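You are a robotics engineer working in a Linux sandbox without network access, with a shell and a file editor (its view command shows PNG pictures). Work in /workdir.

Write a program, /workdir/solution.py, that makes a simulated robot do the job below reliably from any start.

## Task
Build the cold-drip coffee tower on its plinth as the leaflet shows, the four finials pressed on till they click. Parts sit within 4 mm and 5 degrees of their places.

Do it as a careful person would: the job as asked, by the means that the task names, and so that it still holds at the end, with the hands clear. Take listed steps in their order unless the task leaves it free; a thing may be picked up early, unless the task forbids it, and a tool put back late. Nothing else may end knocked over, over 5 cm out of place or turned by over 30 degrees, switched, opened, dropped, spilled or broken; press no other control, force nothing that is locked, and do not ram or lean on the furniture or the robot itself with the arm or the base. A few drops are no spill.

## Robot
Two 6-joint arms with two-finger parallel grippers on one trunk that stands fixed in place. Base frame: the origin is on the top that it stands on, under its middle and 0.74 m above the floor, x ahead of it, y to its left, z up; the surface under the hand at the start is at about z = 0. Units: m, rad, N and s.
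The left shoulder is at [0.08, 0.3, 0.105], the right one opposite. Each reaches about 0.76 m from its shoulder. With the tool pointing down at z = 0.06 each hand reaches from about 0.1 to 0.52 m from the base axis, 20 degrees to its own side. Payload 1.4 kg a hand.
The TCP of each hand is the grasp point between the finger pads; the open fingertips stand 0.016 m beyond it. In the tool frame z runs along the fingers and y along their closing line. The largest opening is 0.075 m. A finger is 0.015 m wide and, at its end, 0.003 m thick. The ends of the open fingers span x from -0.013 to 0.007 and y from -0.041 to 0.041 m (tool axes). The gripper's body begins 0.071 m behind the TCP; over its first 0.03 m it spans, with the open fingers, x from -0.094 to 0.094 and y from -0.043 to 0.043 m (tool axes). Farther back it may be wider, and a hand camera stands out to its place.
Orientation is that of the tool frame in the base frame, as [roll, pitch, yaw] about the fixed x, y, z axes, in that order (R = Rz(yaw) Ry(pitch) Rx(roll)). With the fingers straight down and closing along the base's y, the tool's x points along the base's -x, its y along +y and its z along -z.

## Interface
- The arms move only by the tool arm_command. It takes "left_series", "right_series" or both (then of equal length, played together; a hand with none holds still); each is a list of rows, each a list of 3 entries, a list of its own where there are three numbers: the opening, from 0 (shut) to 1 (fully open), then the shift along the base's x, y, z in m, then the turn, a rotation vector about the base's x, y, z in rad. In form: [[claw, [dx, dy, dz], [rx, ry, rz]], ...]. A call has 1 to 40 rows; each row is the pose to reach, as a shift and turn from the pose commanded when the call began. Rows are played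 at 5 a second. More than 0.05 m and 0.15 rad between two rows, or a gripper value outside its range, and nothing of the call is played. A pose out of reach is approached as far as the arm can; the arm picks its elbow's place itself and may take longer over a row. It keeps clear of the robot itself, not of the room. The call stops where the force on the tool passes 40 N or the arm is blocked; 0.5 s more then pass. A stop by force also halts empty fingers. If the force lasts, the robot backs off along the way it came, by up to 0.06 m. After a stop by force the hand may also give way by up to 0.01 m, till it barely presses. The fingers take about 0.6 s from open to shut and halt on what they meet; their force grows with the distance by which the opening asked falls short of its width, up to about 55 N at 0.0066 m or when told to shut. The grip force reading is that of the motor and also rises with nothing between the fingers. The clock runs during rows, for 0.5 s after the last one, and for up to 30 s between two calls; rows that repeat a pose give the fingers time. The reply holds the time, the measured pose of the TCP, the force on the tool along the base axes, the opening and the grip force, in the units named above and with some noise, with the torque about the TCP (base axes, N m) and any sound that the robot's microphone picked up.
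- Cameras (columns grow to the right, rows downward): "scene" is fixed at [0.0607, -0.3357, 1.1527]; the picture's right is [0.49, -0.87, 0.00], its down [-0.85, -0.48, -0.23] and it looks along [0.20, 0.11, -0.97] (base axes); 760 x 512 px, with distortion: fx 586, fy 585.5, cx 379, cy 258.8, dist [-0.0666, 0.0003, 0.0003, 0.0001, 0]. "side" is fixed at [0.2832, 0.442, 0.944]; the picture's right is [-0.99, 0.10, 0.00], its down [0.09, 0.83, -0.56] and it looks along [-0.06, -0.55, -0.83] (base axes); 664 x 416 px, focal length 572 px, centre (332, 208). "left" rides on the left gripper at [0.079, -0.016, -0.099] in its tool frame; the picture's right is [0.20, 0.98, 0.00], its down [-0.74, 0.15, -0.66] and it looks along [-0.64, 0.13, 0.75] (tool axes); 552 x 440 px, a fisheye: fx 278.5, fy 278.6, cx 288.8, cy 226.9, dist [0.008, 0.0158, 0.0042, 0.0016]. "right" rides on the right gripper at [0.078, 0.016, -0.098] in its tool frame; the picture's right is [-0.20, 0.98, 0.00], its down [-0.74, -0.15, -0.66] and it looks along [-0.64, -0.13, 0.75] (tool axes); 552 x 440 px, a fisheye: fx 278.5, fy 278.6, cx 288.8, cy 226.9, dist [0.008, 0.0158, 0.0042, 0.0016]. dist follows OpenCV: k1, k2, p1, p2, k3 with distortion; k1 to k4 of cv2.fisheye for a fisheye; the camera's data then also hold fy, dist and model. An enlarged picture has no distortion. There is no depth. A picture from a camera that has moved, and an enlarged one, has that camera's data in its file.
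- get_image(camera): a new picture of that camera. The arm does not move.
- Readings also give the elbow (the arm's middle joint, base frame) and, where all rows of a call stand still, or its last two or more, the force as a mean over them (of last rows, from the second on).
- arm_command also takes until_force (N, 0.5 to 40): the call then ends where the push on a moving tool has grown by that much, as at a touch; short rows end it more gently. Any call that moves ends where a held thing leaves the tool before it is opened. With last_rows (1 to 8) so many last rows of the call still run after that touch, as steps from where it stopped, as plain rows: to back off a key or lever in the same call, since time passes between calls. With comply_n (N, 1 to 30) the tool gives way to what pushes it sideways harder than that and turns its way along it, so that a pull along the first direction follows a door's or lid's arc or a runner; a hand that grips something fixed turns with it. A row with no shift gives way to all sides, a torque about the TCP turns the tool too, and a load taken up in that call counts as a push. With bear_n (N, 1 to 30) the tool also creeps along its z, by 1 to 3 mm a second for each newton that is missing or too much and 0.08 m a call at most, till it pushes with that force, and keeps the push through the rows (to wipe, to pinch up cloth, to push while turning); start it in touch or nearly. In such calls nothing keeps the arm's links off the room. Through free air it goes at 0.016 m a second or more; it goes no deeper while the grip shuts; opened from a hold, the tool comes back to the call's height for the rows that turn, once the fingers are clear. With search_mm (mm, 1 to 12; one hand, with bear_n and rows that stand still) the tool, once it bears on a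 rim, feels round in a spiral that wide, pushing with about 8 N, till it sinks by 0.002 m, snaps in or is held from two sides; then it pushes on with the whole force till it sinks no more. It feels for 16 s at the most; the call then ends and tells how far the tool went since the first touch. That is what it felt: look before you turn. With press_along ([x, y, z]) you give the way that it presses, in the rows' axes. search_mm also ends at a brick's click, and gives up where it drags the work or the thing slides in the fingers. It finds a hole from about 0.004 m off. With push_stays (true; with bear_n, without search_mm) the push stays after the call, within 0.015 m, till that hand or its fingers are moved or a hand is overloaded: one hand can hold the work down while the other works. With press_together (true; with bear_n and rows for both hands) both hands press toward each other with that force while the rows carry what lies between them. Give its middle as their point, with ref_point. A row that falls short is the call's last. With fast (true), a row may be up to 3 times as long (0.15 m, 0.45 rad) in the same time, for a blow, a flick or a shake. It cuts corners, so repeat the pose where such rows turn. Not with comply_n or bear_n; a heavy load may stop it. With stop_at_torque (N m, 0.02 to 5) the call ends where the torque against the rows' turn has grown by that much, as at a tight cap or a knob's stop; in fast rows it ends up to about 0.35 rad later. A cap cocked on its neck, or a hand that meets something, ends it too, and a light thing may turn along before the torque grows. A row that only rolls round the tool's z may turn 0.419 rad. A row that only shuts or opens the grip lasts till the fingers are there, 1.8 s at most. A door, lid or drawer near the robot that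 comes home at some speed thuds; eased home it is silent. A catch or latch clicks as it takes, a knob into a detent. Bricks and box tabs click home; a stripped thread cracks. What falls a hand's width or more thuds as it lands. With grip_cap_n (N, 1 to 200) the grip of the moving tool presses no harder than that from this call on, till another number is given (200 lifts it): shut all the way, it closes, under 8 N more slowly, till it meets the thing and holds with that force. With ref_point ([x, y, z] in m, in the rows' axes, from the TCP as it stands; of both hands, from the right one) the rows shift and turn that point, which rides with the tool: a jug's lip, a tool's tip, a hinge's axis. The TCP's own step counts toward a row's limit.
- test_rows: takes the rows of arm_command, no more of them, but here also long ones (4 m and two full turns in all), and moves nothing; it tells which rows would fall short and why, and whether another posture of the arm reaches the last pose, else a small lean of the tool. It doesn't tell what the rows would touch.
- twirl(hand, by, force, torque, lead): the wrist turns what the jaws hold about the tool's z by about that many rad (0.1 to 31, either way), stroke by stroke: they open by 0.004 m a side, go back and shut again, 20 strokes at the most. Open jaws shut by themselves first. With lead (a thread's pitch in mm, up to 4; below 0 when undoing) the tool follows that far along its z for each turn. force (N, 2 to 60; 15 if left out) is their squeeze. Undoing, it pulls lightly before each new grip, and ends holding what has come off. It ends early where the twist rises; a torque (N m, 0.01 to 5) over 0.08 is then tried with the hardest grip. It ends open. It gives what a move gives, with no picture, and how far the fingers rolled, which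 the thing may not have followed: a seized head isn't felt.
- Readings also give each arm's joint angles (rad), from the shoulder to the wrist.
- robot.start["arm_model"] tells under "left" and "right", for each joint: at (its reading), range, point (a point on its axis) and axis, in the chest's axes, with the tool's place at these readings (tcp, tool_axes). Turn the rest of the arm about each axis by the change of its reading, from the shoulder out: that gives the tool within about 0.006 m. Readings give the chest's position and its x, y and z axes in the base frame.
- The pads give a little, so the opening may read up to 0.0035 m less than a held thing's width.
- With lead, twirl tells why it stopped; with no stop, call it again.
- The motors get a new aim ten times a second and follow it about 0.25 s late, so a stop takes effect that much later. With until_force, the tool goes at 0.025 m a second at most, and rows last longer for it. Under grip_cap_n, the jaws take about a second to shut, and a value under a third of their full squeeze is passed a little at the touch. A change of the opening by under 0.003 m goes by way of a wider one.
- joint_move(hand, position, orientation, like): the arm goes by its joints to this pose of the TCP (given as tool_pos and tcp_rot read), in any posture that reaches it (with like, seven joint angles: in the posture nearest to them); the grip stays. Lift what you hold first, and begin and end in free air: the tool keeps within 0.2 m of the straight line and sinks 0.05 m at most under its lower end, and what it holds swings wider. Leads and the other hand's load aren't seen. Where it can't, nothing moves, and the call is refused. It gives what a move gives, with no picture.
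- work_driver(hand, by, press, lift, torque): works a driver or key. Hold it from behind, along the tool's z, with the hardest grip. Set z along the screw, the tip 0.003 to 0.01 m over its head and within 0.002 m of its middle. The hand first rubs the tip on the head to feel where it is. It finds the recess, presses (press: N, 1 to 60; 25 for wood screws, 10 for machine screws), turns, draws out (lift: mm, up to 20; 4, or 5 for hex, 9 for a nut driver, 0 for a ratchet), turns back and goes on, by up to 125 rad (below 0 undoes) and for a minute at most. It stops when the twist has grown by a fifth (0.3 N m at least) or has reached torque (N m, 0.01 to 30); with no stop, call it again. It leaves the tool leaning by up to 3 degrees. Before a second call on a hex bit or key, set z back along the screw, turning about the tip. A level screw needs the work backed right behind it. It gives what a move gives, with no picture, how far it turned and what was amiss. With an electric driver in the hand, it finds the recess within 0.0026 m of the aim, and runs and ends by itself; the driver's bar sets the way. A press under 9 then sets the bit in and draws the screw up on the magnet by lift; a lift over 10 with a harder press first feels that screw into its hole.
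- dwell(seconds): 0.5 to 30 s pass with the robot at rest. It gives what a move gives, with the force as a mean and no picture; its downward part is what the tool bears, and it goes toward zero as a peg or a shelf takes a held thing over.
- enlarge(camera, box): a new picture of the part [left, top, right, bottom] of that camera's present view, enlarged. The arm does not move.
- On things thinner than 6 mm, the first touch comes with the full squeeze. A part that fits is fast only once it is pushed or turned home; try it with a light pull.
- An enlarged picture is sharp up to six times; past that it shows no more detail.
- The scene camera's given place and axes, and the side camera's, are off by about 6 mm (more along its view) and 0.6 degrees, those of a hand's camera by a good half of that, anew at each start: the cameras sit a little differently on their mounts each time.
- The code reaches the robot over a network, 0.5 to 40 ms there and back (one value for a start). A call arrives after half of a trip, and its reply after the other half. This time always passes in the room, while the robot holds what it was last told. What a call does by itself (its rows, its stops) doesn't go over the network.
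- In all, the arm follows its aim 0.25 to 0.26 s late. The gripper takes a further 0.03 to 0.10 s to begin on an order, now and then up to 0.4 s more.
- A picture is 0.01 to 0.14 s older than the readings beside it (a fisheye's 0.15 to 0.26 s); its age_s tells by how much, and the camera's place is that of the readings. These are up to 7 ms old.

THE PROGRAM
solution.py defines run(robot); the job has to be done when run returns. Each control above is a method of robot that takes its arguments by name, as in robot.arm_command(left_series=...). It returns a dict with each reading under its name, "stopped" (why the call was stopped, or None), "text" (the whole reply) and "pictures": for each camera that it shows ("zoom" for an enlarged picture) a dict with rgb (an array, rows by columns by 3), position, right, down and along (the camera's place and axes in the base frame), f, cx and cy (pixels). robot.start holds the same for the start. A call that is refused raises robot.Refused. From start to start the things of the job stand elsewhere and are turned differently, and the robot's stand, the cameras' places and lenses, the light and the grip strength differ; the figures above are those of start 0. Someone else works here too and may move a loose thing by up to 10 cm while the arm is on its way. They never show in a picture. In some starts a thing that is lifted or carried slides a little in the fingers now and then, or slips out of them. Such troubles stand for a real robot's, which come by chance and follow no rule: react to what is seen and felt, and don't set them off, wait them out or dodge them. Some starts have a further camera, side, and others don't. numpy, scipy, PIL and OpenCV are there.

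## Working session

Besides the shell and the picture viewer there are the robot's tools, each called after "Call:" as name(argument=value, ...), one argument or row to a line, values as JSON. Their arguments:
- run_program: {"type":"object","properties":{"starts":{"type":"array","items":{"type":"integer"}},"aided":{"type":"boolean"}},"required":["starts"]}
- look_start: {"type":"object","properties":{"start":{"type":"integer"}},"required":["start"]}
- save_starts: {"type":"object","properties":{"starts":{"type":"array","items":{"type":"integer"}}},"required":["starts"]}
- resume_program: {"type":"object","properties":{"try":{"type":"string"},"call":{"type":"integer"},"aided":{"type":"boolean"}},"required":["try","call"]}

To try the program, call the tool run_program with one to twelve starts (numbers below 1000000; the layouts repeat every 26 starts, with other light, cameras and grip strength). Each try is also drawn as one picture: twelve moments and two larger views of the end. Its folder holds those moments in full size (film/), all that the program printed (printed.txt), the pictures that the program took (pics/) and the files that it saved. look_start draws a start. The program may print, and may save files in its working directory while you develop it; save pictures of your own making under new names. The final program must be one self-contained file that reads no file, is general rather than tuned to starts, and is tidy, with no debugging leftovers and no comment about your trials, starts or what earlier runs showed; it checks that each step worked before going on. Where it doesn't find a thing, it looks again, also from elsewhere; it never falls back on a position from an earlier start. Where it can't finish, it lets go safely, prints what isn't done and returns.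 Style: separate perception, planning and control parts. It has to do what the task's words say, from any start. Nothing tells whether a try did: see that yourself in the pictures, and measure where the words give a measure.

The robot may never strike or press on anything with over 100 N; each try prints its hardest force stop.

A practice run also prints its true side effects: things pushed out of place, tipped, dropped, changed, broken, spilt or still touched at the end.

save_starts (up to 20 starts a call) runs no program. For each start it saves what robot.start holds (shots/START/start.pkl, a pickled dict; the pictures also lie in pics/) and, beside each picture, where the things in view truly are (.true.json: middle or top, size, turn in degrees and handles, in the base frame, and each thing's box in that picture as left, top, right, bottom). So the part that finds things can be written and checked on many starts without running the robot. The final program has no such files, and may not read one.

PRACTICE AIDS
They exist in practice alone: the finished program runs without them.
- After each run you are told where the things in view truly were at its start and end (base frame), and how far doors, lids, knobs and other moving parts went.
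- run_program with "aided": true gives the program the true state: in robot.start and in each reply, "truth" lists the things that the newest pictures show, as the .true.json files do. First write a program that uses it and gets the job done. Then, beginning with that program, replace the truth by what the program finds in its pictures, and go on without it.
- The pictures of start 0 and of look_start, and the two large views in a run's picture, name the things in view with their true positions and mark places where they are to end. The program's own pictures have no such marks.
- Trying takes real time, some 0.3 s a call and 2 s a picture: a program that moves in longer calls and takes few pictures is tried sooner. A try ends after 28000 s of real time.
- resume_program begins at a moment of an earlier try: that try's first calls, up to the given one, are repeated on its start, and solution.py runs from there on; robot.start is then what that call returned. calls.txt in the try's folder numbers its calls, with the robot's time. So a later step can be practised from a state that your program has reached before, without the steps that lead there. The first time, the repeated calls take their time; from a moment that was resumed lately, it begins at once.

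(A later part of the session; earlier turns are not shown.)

```bash
cd /workdir && cat src/50_plan.py src/44_world.py
```

```text
# ---------------------------------------------------------------- planning: free space, grasps and paths

TRUNK = [(np.eye(4), np.array([drum(58, 0, 35), drum(42, 35, 75), drum(24, 75, 900)]) / 1000)]
BASES = {hand: (shift(*shoulder(hand)[:2], 0), np.array([(14, 84, 24, 0, 0, 60), drum(52, 60, 135)]) / 1000)
         for hand in SIDES}
STAND = TRUNK + list(BASES.values())
GUARD_BALLS = np.array([(x, y, z, 28) for x, z in ((-75, -66), (-11, -55)) for y in (-35, 35)]) / 1000
PARKED_ARM = np.array([drum(55, 50, 200), (70, 0, 55, 0, 200, 270), (130, 0, 60, 0, 270, 580)]) / 1000
TILTS = np.radians([-90, -65, -30, -20, -10, 0, 8, 16, 24, 30, 36, 42, 48, 56, 65, 75, 82, 90, 105, 120])
HOVER = 0.012


def folded(swing):
    """A posture, high above the kit, in which an arm swings freely and its camera looks ahead."""
    return np.array([swing, -0.7, 1.6, 1.47, 0, 0])


class Space:
    """What one arm must keep clear of: the table, itself, barred postures and things (pairs of a pose and blocks).

    Where postures are readings, true_frames gives the links' frames for them.
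    """

    def __init__(self, hand, things, barred, true_frames=None):
        self.hand, self.things, self.barred, self.true_frames = hand, things, np.reshape(barred, (-1, 6)), true_frames

    def gaps(self, joints, on_tool):
        """For each posture, the gap to the things (less an allowance that grows up the arm) and to the robot."""
        frames = link_frames(self.hand, joints)
        true = self.true_frames(joints) if self.true_frames else frames
        centres, radii = robot_balls(true, on_tool)
        far = np.linalg.norm(centres - apply_each(true[:, 6], (0, 0, 0.014))[:, None], axis=2)
        above_table = np.where(far < 0.045, centres[..., 2] + 0.01, centres[..., 2])
        outer = np.minimum(block_distances(centres, self.things), above_table) - radii - np.minimum(0.05 * far, 0.008)
        to_trunk, guarded = block_distances(centres, TRUNK) - radii, np.r_[on_tool, GUARD_BALLS]
        centres = robot_balls(frames, guarded)[0][:, :len(guarded)]
        upper_arm = (centres - frames[:, 1, None, :3, 3]) @ frames[:, 1, :3, :3]
        upper_arm[..., 2] -= np.clip(upper_arm[..., 2], 0, LINKS[2, 2])
        own = np.minimum(np.linalg.norm(upper_arm, axis=2) - 0.04, block_distances(centres, [BASES[self.hand]]))
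        return outer.min(axis=1), np.c_[own - guarded[:, 3], to_trunk].min(axis=1)

    def clearance(self, joints, on_tool):
        return np.minimum(*self.gaps(joints, on_tool))

    def bars(self, joints):
        return np.any(np.abs(joints[:, None] - self.barred).max(axis=2) < 0.15, axis=1)


def load_balls(kind, in_tool):
    """Balls that roughly fill a held part, in the tool's frame."""
    balls = []
    for half_x, half_y, corner, _, bottom, top in kind.blocks:
        radius = min(corner, max((top - bottom) / 2, 0.004), 0.012)
        spots = corner * circle(10) * (1 - radius / corner) if corner > radius else np.zeros((1, 3))
        if half_x:
            spots = np.array(list(itertools.product(np.linspace(-1, 1, 9) * (half_x + corner - radius),
                                                    np.linspace(-1, 1, 3) * (half_y + corner - radius), [0])))
        levels = np.linspace(bottom + radius, max(top - radius, bottom + radius), int((top - bottom) / 0.016) + 1)
        balls += [np.r_[apply(in_tool, spot + level * UP), radius] for spot in spots for level in levels]
    return np.array(balls)


@dataclass
class Grasp:
    """The tool's pose in a part's frame, the part's width between the pads, and the opening to come and go with."""
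    pose: np.ndarray
    width: float
    opening: float
    merit: float


def grasps_of(kind):
    """Each way to hold a part, at each tilt of the hand about the line that the fingers close on."""
    holds = [(np.eye(4), kind.grip[1], 0.018, 1.0)]
    if kind is SHELF:
        for side in (-1, 1):
            by_hole_and_side = shift(-0.002, 0.0213 * side, 0)
            by_hole_and_end = frame(rot_z(np.pi / 2), (0.0395 * side, -0.002, 0))
            holds += [(shift(x * side, 0, 0), kind.grip[1], 0.018, merit) for x, merit in ((0.03, 0.7), (0.046, 0.4))]
            holds += [(by_hole_and_end, 0.053, 0.012, 0.6), (by_hole_and_side, 0.0153, 0.011, 0.55)]
    for (place, width, spare, merit), tilt in itertools.product(holds, TILTS):
        height = kind.grip[0] + 0.006 * np.cos(tilt) + max(0.007 * np.sin(tilt), -0.005 * np.sin(tilt))
        past_axis = 0.006 if abs(tilt) < 1.0 else min(0.006, width / 2 - 0.001)
        pose = place @ frame(rot_y(np.pi - tilt), height * UP) @ shift(0, 0, past_axis - 0.016)
        yield Grasp(pose, width, min(width + spare, WIDEST), merit / (1 + 0.4 * abs(tilt - 0.15)))
    for tilt, roll in itertools.product((-0.3, -0.15), (-0.23, 0.23)) if kind is FINIAL else ():
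        pose = frame(rot_y(np.pi - tilt) @ rot_x(roll), 0.0155 * UP) @ shift(0, 0, -0.011)
        yield Grasp(pose, kind.grip[1], kind.grip[1] + 0.012, 0.5)


def lower_grasps(kind):
    """Grasps nearer to the foot of a rod, by which it can be drawn out of a tight place."""
    for grasp, drop in itertools.product(grasps_of(kind), (0.024, 0.047)):
        for flip in (np.eye(4), frame(rot_y(np.pi), 2 * (kind.grip[0] + 0.006) * UP)):
            yield replace(grasp, pose=shift(0, 0, -drop) @ flip @ grasp.pose, merit=0.7 * grasp.merit)


def likenesses(kind):
    """The turns about its own axis that leave a part looking the same."""
    count = 36 if kind.round else 2
    return np.array([spin(2 * np.pi * k / count) for k in range(count)])


def hover_height(kind, pose):
    """How far the hand rises from its grasp till the fingertips are clear of the part."""
    return HOVER + (kind.radius + 0.008 if lies(pose) else kind.height - kind.grip[0])


def best_stance(space, kind, pose, grasp, rise):
    """Of the like poses of a part, the one at which the grasp is easiest, with a score that is positive if it works."""
    poses = pose @ likenesses(kind)
    lifts = np.array([shift(0, 0, z) for z in np.linspace(0, max(rise, hover_height(kind, pose)), 4)])
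    joints = joints_for(space.hand, lifts[:, None] @ poses @ grasp.pose)
    margin = np.minimum(joint_margin(joints), np.nan_to_num(joints[..., 2]) - 0.4).min(axis=0)
    tips = apply(grasp.pose, [(x, y * grasp.opening / 2, 0.016) for x in (-0.005, 0.007) for y in (-1, 1)])
    scrapes = (poses[:, 2, :3] @ tips.T + poses[:, 2, 3:]).min(axis=1) < -0.003
    score = np.minimum(margin / 0.2, 1) * ~(scrapes | space.bars(joints[0]) | space.bars(joints[-1]))
    usable = np.flatnonzero(score > 0)
    if len(usable):
        gaps = space.gaps(joints[:, usable].reshape(-1, 6), hand_balls(space.hand, grasp.opening))
        outer, own = (gap.reshape(4, -1).min(axis=0) for gap in gaps)
        twist = np.abs(joints[0, usable, 4]) + 0.5 * np.abs(joints[0, usable, 5])
        stretch = np.maximum(1.2 - joints[0, usable, 2], 0)
        score[usable] = np.min([score[usable], (outer + 0.002) / 0.014, (own + 0.012) / 0.042], axis=0)
        score[usable] /= 1 + 0.15 * twist + 0.4 * stretch
    return score.max(), poses[score.argmax()]


@dataclass
class Hold:
    """A hand, its grasp, the like pose of the part that the grasp refers to, and how far the hand rises from there."""
    score: float
    space: Space
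    grasp: Grasp
    pose: np.ndarray
    rise: float


def holds_at(kind, pose, rise, options):
    """Those of the options, pairs of a space and a grasp, that work on a part at this pose."""
    stances = [(best_stance(space, kind, pose, grasp, rise), space, grasp) for space, grasp in options]
    return [Hold(score, space, grasp, like, rise) for (score, like), space, grasp in stances if score > 0.15]


@dataclass
class Transfer:
    """One grasp where it takes a part and where it leaves it: at its seat, or else on the table to be taken anew."""
    score: float
    source: Hold
    target: Hold
    direct: bool = True


def best_transfer(kind, holds, pose, rise=2 * HOVER):
    """The transfer by that one of some holds which does best at a second pose too, or None."""
    best = None
    for hold in sorted(holds, key=lambda h: -h.score * h.grasp.merit):
        if not best or 1.2 * hold.score * hold.grasp.merit > best.score:
            for other in holds_at(kind, pose, rise, [(hold.space, hold.grasp)]):
                low, high = sorted((hold.score, other.score))
                best = better(best, Transfer(low * (1 + 0.2 * high) * hold.grasp.merit, hold, other))
    return best


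def better(a, b):
    return b if b and (not a or b.score > a.score) else a


def plan_transfer(spaces, kind, source, target, rise, spots):
    """The best way to take a part to a target, directly or by way of one of some spots, or None."""
    options = list(itertools.product(spaces, grasps_of(kind)))
    firsts = holds_at(kind, source, 2 * HOVER, options)
    best = best_transfer(kind, firsts, target, rise)
    if spots and kind.slender and lies(source):
        firsts += holds_at(kind, source, 2 * HOVER, itertools.product(spaces, lower_grasps(kind)))
    lasts = holds_at(kind, target, rise, options) if firsts and spots else []
    for spot in spots:
        onward = best_transfer(kind, lasts, spot)
        if onward and (not best or 0.4 * onward.score > best.score) and (there := best_transfer(kind, firsts, spot)):
            best = better(best, replace(there, score=0.4 * min(there.score, onward.score), direct=False))
    return best


def plan_clearing(spaces, later, kind, source, spots):
    """The best way to take a part to a spot where it can still be held in the later spaces, or None."""
    firsts, best = holds_at(kind, source, 2 * HOVER, itertools.product(spaces, grasps_of(kind))), None
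    for spot in spots:
        there = best_transfer(kind, firsts, spot)
        if there and (not best or there.score > best.score):
            holds = holds_at(kind, spot, 2 * HOVER, itertools.product(later, grasps_of(kind)))
            ease = sum(min(hold.score, 1) for hold in holds) / (len(later) * len(TILTS))
            best = better(best, replace(there, score=there.score * ease, direct=False))
    return best


def postures_between(hand, a, b, pace):
    """Postures on the straight line from a to b (without a), at most pace apart at the tool."""
    poses = tool_pose(hand, np.linspace(a, b, 6))
    steps = np.array([step_between(*pair) for pair in itertools.pairwise(poses)])
    length = 5 * max(np.linalg.norm(steps[:, :3], axis=1).max(), np.linalg.norm(steps[:, 3:], axis=1).max() / 3)
    return np.linspace(a, b, int(max(length, np.abs(b - a).max() / 4) / pace) + 2)[1:]


def way_stations(hand, joints):
    """Postures higher up than a given one, from just above it to the folded arm."""
    pose = tool_pose(hand, joints)
    inward = unit((shoulder(hand) - pose[:3, 3]) * [1, 1, 0])
    lifts = np.array([frame(pos=rise * (UP + back * inward))
                      for rise in (0.03, 0.06, 0.1, 0.15, 0.21, 0.28) for back in (-0.4, 0, 0.4, 1.0, 2.5)])
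    above = joints_for(hand, lifts @ pose)
    above = above[np.all(np.isfinite(above), axis=1) & (np.abs(above[:, 0] - joints[0]) < 0.5)]
    high = [folded(joints[0]) + [0, lean, bend, 0, *wrist]
            for lean, bend in ((0, 0), (0.25, -0.5), (0, 0.35)) for wrist in (joints[4:], (0, 0))]
    return np.clip(np.r_[above, high], LOWER + 0.06, UPPER - 0.06)


def plan_path(space, start, goal, on_tool, allowed):
    """Corner postures of a short path that keeps high and clear of everything and is allowed, or None."""
    ends = space.true_frames(np.array([start, goal]))[:, 6, :3, 3]
    end_gaps = space.clearance(np.array([start, goal]), on_tool)

    def penalty(postures):
        points = space.true_frames(postures)[:, None, 6, :3, 3]
        wanted = np.minimum(end_gaps, 0.008) - 0.003 + 0.12 * np.linalg.norm(points - ends, axis=2)
        lack = np.minimum(wanted.min(axis=1), 0.025) - space.clearance(postures, on_tool)
        heights = ends[:, 2] + 0.6 * np.linalg.norm((points - ends)[..., :2], axis=2)
        low = np.minimum(heights.min(axis=1), 0.15) - points[:, 0, 2]
        return np.where(lack < 0.008, 150 * np.maximum(lack, 0) + 3 * np.maximum(low, 0), np.inf)

    stations = np.r_[way_stations(space.hand, start), way_stations(space.hand, goal)]
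    nodes = np.r_[[start, goal], stations[np.isfinite(penalty(stations))]]
    points = tool_pose(space.hand, nodes)[:, :3, 3]
    costs = 0.05 + np.linalg.norm(points - points[:, None], axis=2) + 0.12 * np.abs(nodes - nodes[:, None]).max(axis=2)
    checked, refusals = set(), 0
    for _ in range(800):
        before, route = dijkstra(costs, indices=0, return_predecessors=True)[1], [1]
        while route[0] > 0:
            route.insert(0, before[route[0]])
        if route[0] < 0 or refusals > 12:
            return None
        legs = list(itertools.pairwise(route))
        if checked.issuperset(legs):
            if allowed(nodes[route[1:]]):
                return nodes[route[1:]]
            refusals += 1
            for leg in legs:
                costs[leg] += 0.5
        for a, b in set(legs) - checked:
            costs[a, b] += penalty(postures_between(space.hand, nodes[a], nodes[b], 0.012)).max()
            checked.add((a, b))
    return None
# ---------------------------------------------------------------- perception: keeping track of the things

NO_UPSET = np.zeros((6, 6))


class World:
    """The cameras and the things, and the ways to learn about them from pictures."""
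    SHAPE_ERROR = 0.0002

    def __init__(self, robot):
        self.robot, self.belief, self.bodies, self.clutter = robot, Belief(), [], []
        views = {name: View(picture) for name, picture in robot.start["pictures"].items()}
        self.hands = {hand: HandCamera(self.belief, hand, views[hand], told_pose(robot.start, hand)) for hand in SIDES}
        self.fixed = [FixedCamera(self.belief, name, views[name]) for name in ("scene", "side") if name in views]

    def of_kind(self, kind):
        return [body for body in self.bodies if body.kind is kind]

    def obstacles(self, *skipped):
        return [(body.pose, body.kind.blocks) for body in self.bodies
                if body not in skipped and not body.holder] + self.clutter

    def forget(self, *bodies):
        self.bodies = [body for body in self.bodies if body not in bodies]

    def rest_on(self, body, support, pose, covariance):
        """Takes the body to stand at this pose, which is known relative to its support."""
        body.pose, body.holder = pose, None
        self.belief.rebase(body.index, [(support, carried(pose[:3, 3] - support.pose[:3, 3]))], covariance)

    def doubt(self, body, covariance):
        self.belief.rebase(body.index, [(body, np.eye(6))], covariance)

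    def take(self, body, camera):
        body.pose, links = self.sighting(camera, body)
        body.holder, body.peg = camera, None
        self.belief.rebase(body.index, links, np.zeros((6, 6)))

    def leave(self, body):
        body.pose, links = self.placing(body)
        body.holder = None
        self.belief.rebase(body.index, links, np.zeros((6, 6)))

    def placing(self, body):
        """The body's pose in the base frame, and the links that this depends on."""
        if not body.holder:
            return body.pose, [(body, np.eye(6))]
        eye, slopes = body.holder.locate()
        pose, rot = eye @ body.pose, eye[:3, :3]
        return pose, [(body, block_diag(rot, rot)), (body.holder, carried(pose[:3, 3] - eye[:3, 3]) @ slopes)]

    def sighting(self, camera, body, view=None):
        """The body's pose in the camera's frame, and the links that this depends on."""
        if body.holder is camera:
            return body.pose, [(body, np.eye(6))]
        (pose, links), (eye, slopes) = self.placing(body), camera.locate(view)
        back = block_diag(eye[:3, :3].T, eye[:3, :3].T)
        links = links + [(camera, -carried(pose[:3, 3] - eye[:3, 3]) @ slopes)]
        return inverse(eye) @ pose, [(member, back @ part) for member, part in links]

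    def picture(self, camera):
        return View(self.robot.get_image(camera=camera.name)["pictures"][camera.name])

    def zoom(self, camera, points, margin):
        """An enlarged picture round points given in the camera's frame, or None if they are out of view."""
        lens = camera.lens
        pixels = lens.project(points)[points[:, 2] > 0.02]
        if not lens.inside(np.r_[pixels, pixels.mean(axis=0, keepdims=True)] if len(pixels) else pixels, 10).any():
            return None
        margin = margin * lens.focal[0] / np.linalg.norm(points.mean(axis=0))
        low, high = np.maximum(pixels.min(axis=0) - margin, 0), np.minimum(pixels.max(axis=0) + margin, lens.size)
        size = lens.size * np.clip(((high - low) / lens.size).max(), 1 / 6, 1)
        if size[0] > 0.6 * lens.size[0]:
            return self.picture(camera)
        corner = np.clip((low + high - size) / 2, 0, lens.size - size)
        box = np.r_[corner, corner + size].astype(int).tolist()
        return View(self.robot.enlarge(camera=camera.name, box=box)["pictures"]["zoom"])

    def occluders(self, camera, view, kind, pose, skipped=None):
        """The solids, in the camera's frame, that may hide a thing at this pose."""
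        back, middle = inverse(camera.locate(view)[0]), kind.middle(pose)
        solids = [solid for hand in self.hands.values() if hand is not camera for solid in placed(hand.shape(), back)]
        if camera.name in SIDES:
            solids += placed(hand_shape(camera.opening), inverse(camera.mount))
        for body in self.bodies:
            other = body.pose if body.holder is camera else back @ self.placing(body)[0]
            centre = body.kind.middle(other)
            reach = sum(np.hypot(k.radius, k.height / 2) / np.linalg.norm(c)
                        for k, c in ((kind, middle), (body.kind, centre)))
            if body is not skipped and np.linalg.norm(unit(centre) - unit(middle)) < 1.2 * reach:
                solids += placed(body.kind.shape, other)
        return solids

    def absorb(self, fit, prior, links):
        """Takes in a fit, no further than the shapes are known: least of all in depth and for small outlines."""
        middle = fit.points.mean(axis=0)
        extent = 2 * np.sqrt(np.mean(np.sum((fit.points - middle) ** 2, axis=1)))
        floor = block_diag(np.eye(3) * extent ** 2 + np.outer(middle, middle), 2 * np.eye(3)) / extent ** 2
        lever = carried(fit.pose[:3, 3] - middle)
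        damping = np.linalg.inv(np.eye(6) + fit.information @ lever @ floor @ lever.T * self.SHAPE_ERROR ** 2)
        pull = fit.information @ step_between(prior, fit.pose) + fit.pull
        self.belief.observe(links, damping @ fit.information, damping @ pull)

    def measure(self, camera, view, body, upset):
        """Takes in what a picture shows of a body, and tells whether it was found.

        upset is the covariance of a sudden shift that the body may have had; it is assumed if it fits clearly better.
        """
        kind, (prior, links) = body.kind, self.sighting(camera, body, view)
        axis, slopes = prior[:3, 2] * kind.round, links[0][1]
        least = block_diag(np.eye(3) * 0.0004 ** 2, (np.eye(3) - np.outer(axis, axis)) * 0.004 ** 2)
        spread, occluders = 2 * self.belief.spread(links) + least, self.occluders(camera, view, kind, prior, body)
        fit = fit_pose(view, kind.shape, prior, spread, occluders)
        if upset.any() and fit.quality < 0.9:
            other = fit_pose(view, kind.shape, prior, spread + slopes @ upset @ slopes.T, occluders)
            if other.quality > max(fit.quality + 0.06, kind.least_fit + 0.05) and len(other.points) >= FEWEST_POINTS:
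                note('  upset', camera.name, kind.name, '%.2f %.2f' % (fit.quality, other.quality), (step_between(prior, other.pose) * 1000).round(1))
                self.doubt(body, upset)
                fit = other
        note_fit(self, camera, view, body, fit, prior)
        in_glass = kind in (FILTER, NEEDLE) and any(getattr(solid, "clear", False) for solid, _ in occluders)
        found = fit.quality > kind.least_fit - 0.14 * in_glass and len(fit.points) >= FEWEST_POINTS
        if found:
            self.absorb(fit, prior, links)
        return found

    def in_sight(self, camera, body):
        pose = self.sighting(camera, body)[0]
        occluders = self.occluders(camera, None, body.kind, pose, body)
        return len(outline_of(camera.lens, body.kind.shape, pose, occluders).points) >= FEWEST_POINTS

    def look(self, camera, *bodies, upset=NO_UPSET):
        """Measures bodies in one picture and returns those that were found. The last one may have had an upset."""
        shown = [body for body in bodies if self.in_sight(camera, body)]
        if not shown:
            return []
        sightings = [self.sighting(camera, body) for body in shown]
        points = [apply(pose, corners_of(body.kind.blocks)) for body, (pose, _) in zip(shown, sightings)]
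        doubt = max(np.linalg.eigvalsh(self.belief.spread(links)[:3, :3]).max() for _, links in sightings)
        margin = 0.003 + 2.5 * np.sqrt(doubt) + 1.5 * np.sqrt(upset.diagonal()[:3].max())
        view = self.zoom(camera, np.concatenate(points), margin)
        return [body for body in shown if view and self.measure(camera, view, body, upset * (body is bodies[-1]))]

    def compare(self, cameras, body, guides, upset=NO_UPSET):
        """Measures a body together with the things that it is to fit, by the first camera that shows them."""
        for camera in cameras:
            if camera.name in SIDES:
                camera.loosen(0.02)
            if self.in_sight(camera, body):
                found = self.look(camera, *guides, body, upset=upset)
                if body in found and len(found) > 1:
                    return True
                if camera.name in SIDES and not found:
                    camera.loosen(3.0, scale=4.0)
        return False

    def measure_fingers(self, camera):
        """Finds where the camera sits on its hand from the fingertips that it sees."""
        prior, shape = inverse(camera.mount), finger_shape(FINGER_END, camera.opening)
        tips = apply(prior, [(0, y * (camera.opening / 2 + 0.006), z) for y in (-1, 1) for z in (-0.008, 0.018)])
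        view = self.zoom(camera, tips, 0.01)
        slopes = -block_diag(prior[:3, :3], prior[:3, :3]) @ carried(-camera.mount[:3, 3])
        links = [(camera, slopes @ np.eye(len(camera.errors))[camera.MOUNT])]
        spread = 2 * self.belief.spread(links) + variances([0.0004] * 3, [0.002] * 3)
        fit = fit_pose(view, shape, prior, spread, placed(finger_shape(FINGER_ROOT, camera.opening), prior))
        if fit.quality > 0.7:
            self.absorb(fit, prior, links)
        return fit.quality > 0.7
```

```bash
cd /workdir && cat src/60_arm.py src/46_find.py
```

```text
# ---------------------------------------------------------------- control: moving one arm

class Mishap(Exception):
    """Something went wrong that a fresh look and another try may put right."""


def within_row_limits(start, poses):
    """The poses, with more put in wherever one lies too far from the last for a row."""
    rows = []
    for a, b in itertools.pairwise([start, *poses]):
        step = step_between(a, b)
        count = int(max(np.linalg.norm(step[:3]) / 0.048, np.linalg.norm(step[3:]) / 0.145)) + 1
        rows += [moved(a, step * (k + 1) / count) for k in range(count)]
    return np.array(rows)


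class Arm:
    """Drives one arm through postures, aiming ahead of each soft joint by as much as friction and load hold it back."""
    STIFFNESS = np.array([80.0, 80, 80, 10, 10, 10])
    FRICTION = np.array([0.004, 0.005, 0.004, 0.009, 0.009, 0.008])
    FRICTION_BY_LOAD = np.array([0, 0.0012, 0.0013, 0.004, 0, 0])
    SCATTER = np.array([0.002, 0.003, 0.003, 0.003, 0.0025, 0.003])

    def __init__(self, robot, camera):
        self.robot, self.camera, self.hand = robot, camera, camera.name
        self.reply, self.aim, self.aim_known = robot.start, told_pose(robot.start, self.hand), False
        self.other = None
        self.opening, self.weight, self.clicked = WIDEST, 0.0, False

    @property
    def joints(self):
        return self.camera.joints

    @property
    def width(self):
        return self.reply[self.hand + "_grip_width"]

    def friction(self, posture):
        return self.FRICTION + self.FRICTION_BY_LOAD * np.abs(gravity_torques(link_frames(self.hand, posture)))

    def slopes(self, point):
        """The step of a point, given in the tool's frame, for a unit turn of each joint."""
        frames = link_frames(self.hand, self.joints)
        return joint_slopes(frames, apply(frames[6], point))

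    def _series(self, poses, opening):
        """Rows for these poses, whose turns run on smoothly past half a turn."""
        steps = np.array([step_between(self.aim, pose) for pose in poses])
        for before, step in itertools.pairwise(steps):
            other_way = step[3:] - 2 * np.pi * unit(step[3:])
            step[3:] = min(step[3:], other_way, key=lambda option: np.linalg.norm(option - before[3:]))
        return {self.hand + "_series": [[float(opening / WIDEST), s[:3].tolist(), s[3:].tolist()] for s in steps]}

    def _take_in(self, reply, aim):
        """Keeps a reply's readings, and raises a mishap if the call did not get to its aim."""
        self.reply, self.aim = reply, aim
        self.clicked |= any(sound in str(reply.get("heard")) for sound in ("snap", "click"))
        self.camera.track(joints_for(self.hand, told_pose(reply, self.hand)), self.width)
        if reply.get("heard"): note('  heard', reply['heard'])
        if reply["stopped"] or any("out of reach" in key for key in reply):
            for arm in (self, self.other):
                arm.aim, arm.aim_known = told_pose(reply, arm.hand), False
            raise Mishap(reply["stopped"] or "the arm fell short of its aim")

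    def command(self, postures, **options):
        """Plays aims for the joints, one to a row."""
        frames = link_frames(self.hand, postures[-1])
        aims = postures + self.weight * joint_slopes(frames, frames[6, :3, 3])[2] / self.STIFFNESS
        poses = within_row_limits(self.aim, tool_pose(self.hand, np.clip(aims, LOWER + 0.005, UPPER - 0.005)))
        while len(poses):
            turns = np.cumsum([np.linalg.norm(step_between(*pair)[3:]) for pair in itertools.pairwise(poses[:40])])
            rows, poses = np.split(poses, [1 + np.count_nonzero(turns < 2.4)])
            try:
                reply = self.robot.arm_command(**self._series(rows, self.opening), **options)
            except self.robot.Refused as refusal:
                raise Mishap(str(refusal)) from refusal
            self._take_in(reply, rows[-1])

    def restate_aim(self):
        """In free air, gives the arm its present pose as an absolute aim, for later rows to count from."""
        pose = tool_pose(self.hand, self.joints)
        try:
            reply = self.robot.joint_move(hand=self.hand, position=pose[:3, 3].tolist(),
                                          orientation=Rotation.from_matrix(pose[:3, :3]).as_euler("xyz").tolist(),
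                                          like=list(self.reply[self.hand + "_joint angles"]))
        except self.robot.Refused:
            return
        self._take_in(reply, pose)
        self.aim_known = True

    def can_follow(self, corners, opening=None):
        """Whether the robot's own checks let the arm pass through these postures."""
        if not np.all(np.isfinite(corners)) or joint_margin(np.array(corners)).min() < 0:
            return False
        lines = [np.linspace(a, b, min(int(np.abs(b - a).max() / 0.15), 9) + 2)[1:]
                 for a, b in itertools.pairwise([self.joints, *corners])]
        poses = tool_pose(self.hand, np.concatenate(lines)[-40:])
        try:
            reply = self.robot.test_rows(**self._series(poses, self.opening if opening is None else opening))
        except self.robot.Refused:
            return True
        if "fall short" in reply["text"]: note('  test', reply["text"][:200])
        return "fall short" not in reply["text"]

    def follow(self, corners, pace):
        """Goes through the corner postures on straight lines, by about pace a row."""
        aims, last = [], self.joints
        for corner in corners:
            if np.abs(corner - last).max() > 1e-6:
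                line = postures_between(self.hand, last, corner, pace)
                ahead = self.friction(corner) * np.clip((corner - last) / 0.004, -1, 1)
                eased = [(2 * last + line[0]) / 3, *line[:-1], (2 * corner + np.r_[[last], line][-2]) / 3, corner]
                aims += [posture + ahead for posture in eased]
                last = corner
        if aims:
            self.command(np.array(aims + aims[-1:]))

    def glide(self, pose, pace=0.006):
        """Takes the tool on a straight line to a true pose."""
        start = self.camera.tool()
        step = step_between(start, pose)
        count = int(max(np.linalg.norm(step[:3]), np.linalg.norm(step[3:]) / 4) / pace) + 2
        line = np.array([self.camera.readings_for(moved(start, step * (k + 1) / count)) for k in range(count)])
        if not np.all(np.isfinite(line)):
            raise Mishap("a pose is out of reach")
        speeds = np.diff(np.r_[[self.joints], line], axis=0) * count
        aims = line + self.friction(line[-1]) * np.clip(speeds / 0.004, -1, 1)
        self.command(np.r_[aims, aims[-1:]])

    def trim(self, step, point, weights, bias):
        """A small step of a point on the hand, by those joints whose scatter spoils it least.

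        bias is added to the joints' aims. Returns the bias for a further step, or None if no joint can help.
        """
        slopes, options = weights @ self.slopes(point), []
        for used in itertools.product((0, 1), repeat=6):
            part = slopes * used
            change = np.linalg.solve(part.T @ part + 1e-4 * np.eye(6), part.T @ (weights @ step))
            options.append((np.sum((weights @ step - part @ change) ** 2) + np.sum((part * self.SCATTER) ** 2)
                            + 1e-4 * change @ change + 1e-9 * sum(used), change))
        change = min(options, key=lambda option: option[0])[1]
        if not change.any():
            return None
        lift = self.slopes(point)[2]
        way = np.where((np.abs(change) < 0.008) & (np.abs(lift) > 0.1), -np.sign(lift), np.sign(change)) * (change != 0)
        goal, friction = self.joints + change, self.friction(self.joints)
        start = goal - way * np.maximum(change * way, 0.014)
        back = start - way * friction * (np.abs(start - self.joints) > 1e-6)
        ramp = np.linspace(start, goal, 4)[[1, 2, 3, 3, 3]] + 1.1 * way * friction
        self.command(np.r_[[back, back], ramp, [goal]] + bias)
        short = goal - self.joints
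        return np.clip(bias + short - np.clip(short, -0.004, 0.004), -0.02, 0.02)

    def sinking_rates(self, point):
        """Joint rates that lower a point on the hand, by as few joints as keep its way near plumb."""
        slopes = self.slopes(point)[:3]
        for used in ([1], [2], [1, 2]):
            rates = np.zeros(6)
            rates[used] = np.linalg.lstsq(slopes[:, used], -UP, rcond=None)[0]
            way = slopes @ rates
            if np.hypot(*way[:2]) < -0.3 * way[2]:
                break
        return rates / -way[2]

    def advance(self, change, rows):
        """Turns some joints by a little, while friction keeps the others where they are."""
        line = np.linspace(self.joints, self.joints + change, rows + 1) + self.friction(self.joints) * np.sign(change)
        self.command(np.r_[line[1:], line[-1:]])

    def push(self, posture, point, force, before=0.0):
        """Bears down through a point on the hand that is held up, without leaving the posture."""
        give = -self.slopes(point)[2] / self.STIFFNESS
        self.command(posture + np.outer(np.linspace(before, force, 7)[[1, 2, 3, 4, 5, 6, 6]], give))

    def relax(self):
        """Takes the push out of the joints."""
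        self.command(np.array([self.joints] * 2))

    def set_opening(self, opening, rows, **options):
        self.opening = float(np.clip(opening, 0, WIDEST))
        self.command(np.array([self.joints] * rows), **options)
# ---------------------------------------------------------------- perception: finding what is missing

def floor_under(spots, bodies):
    """The height of the table, or of the highest board, under each spot."""
    heights = np.zeros(len(spots))
    for body in (body for body in bodies if body.kind in (PLINTH, RACK, SHELF) and not body.holder):
        top = body.pose[2, 3] + body.kind.bulk[0, 5]
        over = block_distances(np.c_[spots, np.full(len(spots), top - 0.002)], [(body.pose, body.kind.bulk[:1])]) < 0
        heights = np.maximum(heights, top * over)
    return heights


def fallen(place, rest, slides, twist):
    """The pose and covariance of a part that rests at about this place, perhaps propped up by something."""
    lever = block_diag(place[:3, :3], place[:3, :3]) @ carried(rest[:3, 3])
    return place @ rest, lever @ variances(slides, [0.004, 0.1, 0.1, twist]) @ lever.T


def alike(kind, a, b):
    return np.linalg.norm(kind.middle(a) - kind.middle(b)) < 0.012 and a[:3, 2] @ b[:3, 2] > 0.95


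class Finder:
    """Finds the kit's things in wide pictures, and maps the bare table and whatever else stands on it."""
    FALL_RANGE = 0.14

    def __init__(self, world):
        self.world, self.pegs, self.stale, self.lost, self.refuted = world, ON_RACK, True, {}, []
        self.last_loss = None
        self.bare, self.covered, self.foreign = np.zeros((3,) + TopView.GRID.shape[:2], bool)

    def missing(self):
        return {kind: count - len(self.world.of_kind(kind)) for kind, count in STOCK.items()
                if len(self.world.of_kind(kind)) < count}

    def scan(self, camera, least_quality):
        """Adds the missing things that stand on the table. Returns the suspects for lost parts, the likeliest first."""
        world, suspects = self.world, []
        self.lost = {body: place for body, place in self.lost.items() if body.kind in self.missing()}
        view = world.picture(camera)
        top, self.stale = TopView(view, camera.locate(view)[0]), False
        for kind in STOCK:
            for spot in top.spots(kind, STOCK[kind] + 5) if kind.patch and kind in self.missing() else ():
                if kind in self.missing() and not self._taken(kind.middle(spot), world.bodies):
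                    self._try_standing(camera, kind, spot, least_quality)
            if world.of_kind(PLINTH) and not world.of_kind(LEAFLET) and camera.name not in SIDES:
                self._add_leaflet(camera, view)
        for body, place in self.lost.items():
            if body.kind in self.missing() and not body.holder and world.look(camera, body, upset=body.drift(0.004)):
                self._add(body)
            if body.kind in self.missing():
                suspects += self._suspects(camera, top, body.kind, place, least_quality - 0.1 * (body.kind in GLASSES))
        if camera is world.fixed[0]:
            self._map(top, camera)
        return suspects

    @staticmethod
    def _taken(point, bodies):
        things = [(body.pose, body.kind.bulk) for body in bodies if not body.holder]
        return bool(things) and block_distances([point, point * [1, 1, 0.2]], things).min() < 0.003

    def _best_fit(self, camera, guesses, margin):
        """Looks closely at guesses (kind, shape, pose, covariance). Returns the best kind and fit, and the view."""
        world, fits = self.world, []
        points = np.concatenate([apply(pose, corners_of(kind.blocks)) for kind, _, pose, _ in guesses])
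        view = world.zoom(camera, apply(inverse(camera.locate()[0]), points), margin)
        for kind, shape, pose, covariance in guesses if view else ():
            back = inverse(camera.locate(view)[0])
            axes, prior = block_diag(back[:3, :3], back[:3, :3]), back @ pose
            fit = fit_pose(view, shape, prior, axes @ covariance @ axes.T, world.occluders(camera, view, kind, prior))
            if len(fit.points) > max(0.5 * len(outline_of(view, shape, prior).points), FEWEST_POINTS):
                fits.append((kind, fit, view))
        return max(fits, key=lambda found: found[1].quality, default=(None, None, None))

    def _try_standing(self, camera, kind, spot, least_quality):
        world, covariance = self.world, variances([0.006, 0.006, 0.005, 0.008, 0.008, 0.05 * (not kind.round)])
        if kind is RACK:
            shape = kind.shape + [solid for rod, peg in self.pegs for solid in placed(rod.shape, peg)]
            guesses = [(kind, shape, spot @ spin(angle), covariance) for angle in (0, np.pi)]
        else:
            guesses = [(rival, rival.shape, spot, covariance) for rival in (GLASSES if kind in GLASSES else [kind])]
        kind, fit, view = self._best_fit(camera, guesses, 0.025 if kind is RACK else 0.015)
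        if kind in self.missing() and fit.quality > least_quality + 0.08 * (kind is FINIAL):
            found = camera.locate(view)[0] @ fit.pose
            pose = frame(rot_z(yaw_of(found)), found[:3, 3] * [1, 1, 0])
            body = self._add(Body(world.belief, kind, pose, on_table(0.03, 0.1 * (not kind.round))))
            world.absorb(fit, *world.sighting(camera, body, view))
            for rod_kind, peg in self.pegs * (kind is RACK):
                rod = self._add(Body(world.belief, rod_kind, peg, np.eye(6)))
                world.rest_on(rod, body, body.pose @ peg, standing(0.0005))
                rod.peg = peg

    def _suspects(self, camera, top, kind, place, least_quality):
        """Fits of a fallen part: where something strange covers the table, and where its outline shows near a place."""
        world, groups, suspects = self.world, [], []
        hidden = top.shadow_of(self._arm_clouds(camera)) | self.foreign
        for spot in top.strays(kind, hidden | top.shadow_of(self._thing_clouds()), 5) if kind.toppled else ():
            slides, twist = ((0.012, 0.005), 0.08) if kind.slender else ((0.005, 0.005), 0.2)
            groups.append([fallen(spot, rest, slides, twist) for rest in kind.rests(2 if kind.slender else 10)])
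        if camera.name not in SIDES:
            groups += [[guess] for guess in self._outline_guesses(camera, kind, place, hidden)]
        parts = [body for body in world.bodies if body.kind.round]
        for group in groups:
            _, fit, view = self._best_fit(camera, [(kind, kind.shape, *guess) for guess in group], 0.012)
            note('  fallen?', camera.name, kind.name, fit and (kind.middle(camera.locate(view)[0] @ fit.pose).round(3), round(np.degrees(lean_of(camera.locate(view)[0] @ fit.pose))), round(fit.quality, 2), len(fit.points)))
            if fit and fit.quality > least_quality:
                pose = camera.locate(view)[0] @ fit.pose
                if not self._taken(kind.middle(pose), parts):
                    body = Body(world.belief, kind, pose, variances([0.03, 0.03, 0.006], [0.15] * 3))
                    world.absorb(fit, *world.sighting(camera, body, view))
                    suspects.append((fit.quality, body))
        return [body for _, body in sorted(suspects, key=lambda suspect: -suspect[0])]

    def _outline_guesses(self, camera, kind, centre, hidden):
        """The poses at rest round a centre at which most of a part's outline lies on unexplained edges."""
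        world = self.world
        cells = TopView.GRID[(np.linalg.norm(TopView.GRID - centre[:2], axis=2) < self.FALL_RANGE) & ~hidden]
        back = inverse(camera.locate()[0])
        view = world.zoom(camera, apply(back, centre + self.FALL_RANGE * circle(16)), 0.02)
        if not view or not len(cells):
            return []
        outlines = [outline_of(view, body.kind.shape, world.sighting(camera, body)[0]) for body in world.bodies]
        pixel = np.linalg.norm(apply(back, centre)) / view.focal[0]
        view.ignore(np.concatenate([line.pixels for line in outlines]), int(0.0012 / pixel) + 1)
        cells, rests = np.c_[cells, floor_under(cells, world.bodies)], kind.rests(72) + kind.leanings(36)
        scores = sweep_pose(view, kind.shape, [back @ frame(pos=centre) @ rest for rest in rests],
                            (cells - centre) @ back[:3, :3].T, int(0.002 / pixel) + 1)
        guesses, axes = [], np.array([rest[:3, 2] for rest in rests])
        for _ in range(6):
            rest, cell = np.unravel_index(scores.argmax(), scores.shape)
            guesses.append(fallen(frame(pos=cells[cell]), rests[rest], (0.003, 0.003), 0.04))
            scores[np.ix_(np.abs(axes @ axes[rest]) > 0.95, np.linalg.norm(cells - cells[cell], axis=1) < 0.016)] = 0
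        return guesses

    def examine(self, suspect, confirm):
        """Keeps a suspect as the lost part if it is confirmed, and otherwise remembers it as a false lead."""
        kind, pose = suspect.kind, suspect.pose
        if kind in self.missing() and not any(alike(kind, pose, lead) for other, lead in self.refuted if other is kind):
            self.world.bodies.append(suspect)
            confirmed = confirm(suspect)
            self.world.forget(suspect)
            if confirmed:
                self._add(suspect)
            else:
                self.refuted.append((kind, pose))

    def _add(self, body):
        """Adds a thing, in place of any clutter that it was taken for."""
        world, thing = self.world, [(body.pose, body.kind.bulk)]
        world.clutter = [(pose, blocks) for pose, blocks in world.clutter
                         if block_distances(pose[None, :3, 3], thing) > body.kind.radius]
        world.bodies.append(body)
        return body

    def _add_leaflet(self, camera, view):
        """The leaflet leans behind the plinth, on the side away from the robot."""
        plinth, back = self.world.of_kind(PLINTH)[0].pose, inverse(camera.locate(view)[0])
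        away = spin(np.copysign(np.pi / 2, plinth[:2, 1] @ plinth[:2, 3]))
        axes = block_diag(back[:3, :3], back[:3, :3])
        pose = back @ plinth @ away @ frame(rot_y(LEAFLET_LEAN), (0.26, 0, 0))
        for slide, twist in ((0.04, 0.1), (0.01, 0.02)):
            spread = axes @ variances([slide, slide, 0.004, 0.005, 0.005, twist]) @ axes.T
            fit = fit_pose(view, LEAFLET.shape, pose, spread)
            pose = fit.pose
        if fit.quality > 0.6:
            self.world.bodies.append(Body(self.world.belief, LEAFLET, inverse(back) @ pose, on_table(0.005, 0.01)))

    def lose(self, body):
        """Forgets a thing that is not where it was, and with the rack all that stood on it."""
        rods = [rod for rod in self.world.bodies if rod.peg is not None and body.kind is RACK]
        self.stale, self.last_loss = True, body.kind.middle(self.world.placing(body)[0]) * [1, 1, 0]
        if body.kind is RACK:
            self.pegs = [(rod.kind, rod.peg) for rod in rods]
        else:
            self.lost[body] = self.last_loss
        self.world.forget(body, *rods)

    def take_stock(self, camera):
        """Loses the things whose places on the table a new picture shows to be empty."""
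        world = self.world
        top = TopView(world.picture(camera), camera.locate()[0])
        self.bare = self.bare | top.bare()
        for body in [body for body in world.bodies if body.kind.patch and not body.seated and not body.holder]:
            if not lies(body.pose) and top.lacks(body.kind, body.pose) and world.in_sight(camera, body):
                if not world.look(camera, body, upset=body.drift(0.01)):
                    note('  vanished', body.kind.name)
                    self.lose(body)

    def _thing_clouds(self):
        things = STAND + [(self.world.placing(body)[0], body.kind.blocks) for body in self.world.bodies]
        return [apply(pose, corners_of([block])) for pose, blocks in things for block in blocks]

    def _arm_clouds(self, camera):
        """Rings round the arms' balls, as this camera sees them."""
        eye, clouds = camera.locate()[0], []
        for hand in self.world.hands.values():
            for centre, radius in zip(*robot_balls(hand.frames(hand.joints), hand_balls(hand.name, hand.opening))):
                if (distance := np.linalg.norm(centre - eye[:3, 3])) > radius + 0.02:
                    clouds.append(centre + circle(8) @ eye[:3, :3].T * (radius + 0.003 + 0.02 * distance))
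        return clouds

    def _map(self, top, camera):
        """Notes where the table is bare, and where something covers it that is neither the robot nor a known thing."""
        clear_view = top.seen & ~top.shadow_of(self._arm_clouds(camera))
        self.bare = top.bare() | self.bare & ~clear_view
        self.covered = (self.covered | clear_view) & ~self.bare & ~top.shadow_of(self._thing_clouds())
        other, wide = self.covered.astype(np.uint8), cv2.getStructuringElement(cv2.MORPH_ELLIPSE, (45, 45))
        beyond = cv2.dilate(cv2.morphologyEx(other | ~top.seen, cv2.MORPH_OPEN, wide), np.ones((9, 9)))
        depth = cv2.distanceTransform(other, cv2.DIST_L2, 5) * top.CELL * (beyond == 0)
        depth *= np.min([np.linalg.norm(top.GRID - shoulder(hand)[:2], axis=2) for hand in SIDES], axis=0) < 0.7
        clutter = self.world.clutter = []
        while depth.max() > 0.008 and len(clutter) < 60:
            cell = np.unravel_index(depth.argmax(), depth.shape)
            radius = depth[cell]
            clutter.append((shift(*top.GRID[cell], 0), np.array([drum(radius + 0.004, 0, 0.02 + 2 * radius)])))
            depth[np.linalg.norm(top.GRID - top.GRID[cell], axis=2) < 1.2 * radius + 0.006] = 0
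```

```bash
cd /workdir && cat m18.py; ls runs/021_start133 | head -20; grep -E "STEP|MISHAP|LOST|confirm|survey|barred|fallen|test" runs/021_start133/notes.txt | cut -c1-140 | head -40; cat src/35_build.py | sed -n 1,112p
```

```text
from rv import *
L,F=getrun(21,133)
for i in list(range(36,72)):
    e=L['log'][i];r=e['r']
    if 'left_tool_pos' in r and e['name']!='test_rows' and e['name'] not in('enlarge','get_image'): print(i+1,e['name'],list(e['args'])[:1],[np.round(joints_for(h,told_pose(r,h)),2).tolist() for h in SIDES],np.round(r['right_tool_pos'],3))
print([(n,p[:2,3].round(2).tolist()) for n,p in F['bodies'] if 'leg' not in n and 'post' not in n])
calls.txt
film
film.png
fits.pkl
log.pkl
notes.txt
pics
printed.txt
solution.py
state_01_32.bin
25 survey scene {'shelf': 1, 'finial': 1}
32 survey scene {}
59 STEP carafe right 0.92 8 0.057 True 
59 MISHAP there is no free path
70 survey scene {}
70 MISHAP there is no free path
73 MISHAP there is no free path
76 MISHAP there is no free path
79 MISHAP there is no free path
82 MISHAP there is no free path
85 MISHAP there is no free path
88 MISHAP there is no free path
91   test left hand would fall short: row 2, 3 (row 2: the arm would meet the other arm; short by 0.023 m and 0.017 rad; no clear posture re
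92   test left hand would fall short: row 2, 3, 4 (row 2: the arm would meet the other arm; short by 0.023 m and 0.017 rad; no clear posture
93   test left hand would fall short: row 2, 3, 4 (row 2: the arm would meet the other arm; short by 0.023 m and 0.017 rad; no clear posture
94   test left hand would fall short: row 2, 3, 4 (row 2: the arm would meet the other arm; short by 0.023 m and 0.017 rad; no clear posture
95   test left hand would fall short: row 2, 3, 4 (row 2: the arm would meet the other arm; short by 0.023 m and 0.017 rad; no clear posture
96   test left hand would fall short: row 2, 3, 4 (row 2: the arm would meet the other arm; short by 0.023 m and 0.052 rad; no clear posture
97   test left hand would fall short: row 2, 3, 4 (row 2: the arm would meet the other arm; short by 0.03 m and 0.07 rad; no clear posture r
98   test left hand would fall short: row 2, 3, 4 (row 2: the arm would meet the other arm; short by 0.037 m and 0.105 rad; no clear posture
99   test left hand would fall short: row 2, 3, 4, 5 (row 2: the arm would meet the other arm; short by 0.02 m and 0.052 rad; no clear postu
100   test left hand would fall short: row 4, 5, 6 (row 4: the arm would meet the other arm; short by 0.007 m and 0.0 rad; no clear posture 
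101   test left hand would fall short: row 3, 4, 5 (row 3: the arm would meet the other arm; short by 0.013 m and 0.017 rad; no clear postur
102   test left hand would fall short: row 3, 4, 5 (row 3: the arm would meet the other arm; short by 0.012 m and 0.017 rad; no clear postur
103   test left hand would fall short: row 5, 6 (row 5: the arm would meet the other arm; short by 0.03 m and 0.017 rad; no clear posture re
# ---------------------------------------------------------------- the robot's build

SIDES = {"left": 1, "right": -1}
LOWER = np.array([-2.583, -1.536, 0.035, -1.536, -1.536, -2.06])
UPPER = np.array([2.583, 2.06, 3.054, 1.536, 1.536, 2.06])
AXES = np.array([(0, 0, 1), (0, 1, 0), (0, 1, 0), (0, 1, 0), (0, 0, -1), (1, 0, 0)], float)
ZEROS = np.array([0, 0, -np.pi / 2, 0, 0, 0])
LINKS = np.array([(0, 0, 0), (0.02, 0, 0), (0, 0, 0.264), (0.245, 0, 0.06), (0.074, 0, 0), (0, 0, 0)])
TOOL = frame([[0, 0, 1], [0, 1, 0], [-1, 0, 0]], (0.1663, 0, -0.044))
MASSES = np.array([0, 1.0, 1.0, 0.45, 0.4, 0.7])
CENTRES = np.array([(0, 0, 0), (0, 0, 0.13), (0.12, 0, 0.055), (0.05, 0, 0.03), (0, 0, 0), (0.07, 0, 0)])
WIDEST = 0.075

FINGER_END = Hull([(7, 0, 16), (-5, 0, 16), (6.3, 2.6, 15.5), (-4.5, 2.6, 15.5),
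                   (7.5, 0, -10), (-30, 0, -10), (5, 7.4, -10), (-26, 7.4, -10)])
FINGER_ROOT = Hull([(8.5, -0.3, -8), (-29, -0.3, -8), (6, 7.6, -8), (-26, 7.6, -8),
                    (10, -0.3, -56), (-75, -0.3, -56), (6, 29, -46), (-75, 29, -46), (6, 29, -56)])
PALM = Hull(list(itertools.product((-94, 12), (-50, 50), (-52, -80))))
FINGER_BALLS = [(x, y, z, radius) for z, y, radius, xs in (
    (14, 1.3, 2, (-4, 0.5, 5)), (8, 1.9, 2.6, (-10, -3, 4.5)), (0, 2.6, 3.2, (-18, -11, -3, 4)),
    (-10, 3.7, 4.2, (-26, -16, -6, 3.5)), (-22, 7, 7.5, (-33, -22, -10, 1)), (-34, 10, 10.5, (-45, -31, -16, -2)),
    (-50, 14, 14, (-80, -62, -44, -25, -5))) for x in xs]
PALM_BALLS = [(x, y, -68, 17) for x in (-80, -55, -30, -4) for y in (-29, 0, 29)] + [
    (-44, 0, -100, 33), (-44, 0, -130, 33), (-44, 0, -166, 36), (-86, 0, -95, 17)]
CAMERA_BALLS = [(87, 16, -108, 19), (62, 12, -110, 10), (42, 9, -112, 10), (22, 6, -114, 10), (2, 3, -116, 10)]
ARM_BALLS = {1: [(0, 0, 130, 42), (0, 0, 200, 42), (0, 0, 264, 50)],
             2: [(60, 0, 55, 42), (125, 0, 60, 38), (185, 0, 60, 38), (245, 0, 60, 42)],
             3: [(40, 0, 45, 36), (74, 0, 50, 40)]}


def shoulder(hand):
    return np.array([0.06, 0.3 * SIDES[hand], 0.105])


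def told_pose(reply, hand):
    return frame(Rotation.from_euler("xyz", reply[hand + "_tcp_rot"]).as_matrix(), reply[hand + "_tool_pos"])


def link_frames(hand, joints, errors=np.zeros((6, 6))):
    """The frames of the six links and of the tool, for any array of postures."""
    angles = (np.asarray(joints) + ZEROS)[..., None, None]
    chain = [frame(pos=shoulder(hand))]
    for j, axis in enumerate(AXES):
        joint = np.zeros(angles.shape[:-3] + (4, 4)) + np.eye(4)
        angle, cross = angles[..., j, :, :], skew(axis)
        joint[..., :3, :3] += np.sin(angle) * cross + (1 - np.cos(angle)) * (cross @ cross)
        chain.append(chain[-1] @ moved(frame(pos=LINKS[j]), errors[j]) @ joint)
    return np.stack(chain[1:] + [chain[-1] @ TOOL], axis=-3)


def tool_pose(hand, joints):
    return link_frames(hand, joints)[..., 6, :, :]


def joints_for(hand, poses):
    """The elbow-up posture for any array of tool poses; NaN where the arm is too short."""
    wrist = poses @ inverse(TOOL)
    x, y, z = np.moveaxis(wrist[..., :3, 3] - shoulder(hand), -1, 0)
    swing = np.arctan2(y, x)
    c, s = np.cos(swing)[..., None], np.sin(swing)[..., None]
    ahead, aside, up = (c * wrist[..., 0, :3] + s * wrist[..., 1, :3], c * wrist[..., 1, :3] - s * wrist[..., 0, :3],
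                        wrist[..., 2, :3])
    pitch = np.arctan2(-up[..., 0], ahead[..., 0])
    out, rise = np.hypot(x, y) - LINKS[1, 0] - LINKS[4, 0] * np.cos(pitch), z + LINKS[4, 0] * np.sin(pitch)
    upper, fore = np.linalg.norm(LINKS[2:4], axis=1)
    with np.errstate(invalid="ignore"):
        bend = np.arccos((out ** 2 + rise ** 2 - upper ** 2 - fore ** 2) / (2 * upper * fore))
    lean = np.arctan2(out, rise) - np.arctan2(fore * np.sin(bend), upper + fore * np.cos(bend))
    elbow = bend + np.arctan2(LINKS[3, 2], LINKS[3, 0])
    return np.stack([swing, lean, elbow, pitch - lean - elbow + np.pi / 2, -np.arcsin(np.clip(aside[..., 0], -1, 1)),
                     np.arctan2(-aside[..., 2], aside[..., 1])], axis=-1)


def joint_margin(joints):
    return np.nan_to_num(np.minimum(joints - LOWER, UPPER - joints).min(axis=-1), nan=-1)


def joint_slopes(frames, point):
    """The step at a point on the hand for a unit turn of each joint, in columns."""
    axes = np.einsum("jab,jb->ja", frames[:6, :3, :3], AXES)
    return np.r_[np.cross(axes, point - frames[:6, :3, 3]).T, axes.T]


def gravity_torques(frames):
    """The torque of the links' weight on each joint, for any array of link frames."""
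    rots, origins, borne = frames[..., :6, :3, :3], frames[..., :6, :3, 3], np.triu(np.ones((6, 6))) * MASSES
    centres, axes = (np.einsum("...jab,jb->...ja", rots, vectors) for vectors in (CENTRES, AXES))
    moments = borne @ (centres + origins) - borne.sum(axis=1)[:, None] * origins
    return -9.81 * np.cross(axes, moments)[..., 2]


def finger_shape(solid, opening):
    return [(solid, np.diag([1.0, side, 1, 1]) @ shift(0, opening / 2, 0)) for side in (1, -1)]


def hand_shape(opening):
    return finger_shape(FINGER_END, opening) + finger_shape(FINGER_ROOT, opening) + shape_of(PALM)


def hand_balls(hand, opening):
    """Balls (x, y, z, radius) that cover the hand, in the tool's frame."""
    finger = np.array(FINGER_BALLS, float) + [0, opening * 500, 0, 0]
    camera = np.array(CAMERA_BALLS) * [1, -SIDES[hand], 1, 1]
    return np.r_[finger, finger * [1, -1, 1, 1], PALM_BALLS, camera] / 1000


def robot_balls(frames, on_tool):
    """Centres and radii of balls that cover the arm and what rides on the tool, for any array of link frames."""
    groups = [(6, on_tool)] + [(link, np.array(balls) / 1000) for link, balls in ARM_BALLS.items()]
    centres = [balls[:, :3] @ np.swapaxes(frames[..., k, :3, :3], -1, -2) + frames[..., k, None, :3, 3]
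               for k, balls in groups]
    return np.concatenate(centres, axis=-2), np.concatenate([balls[:, 3] for _, balls in groups])
```

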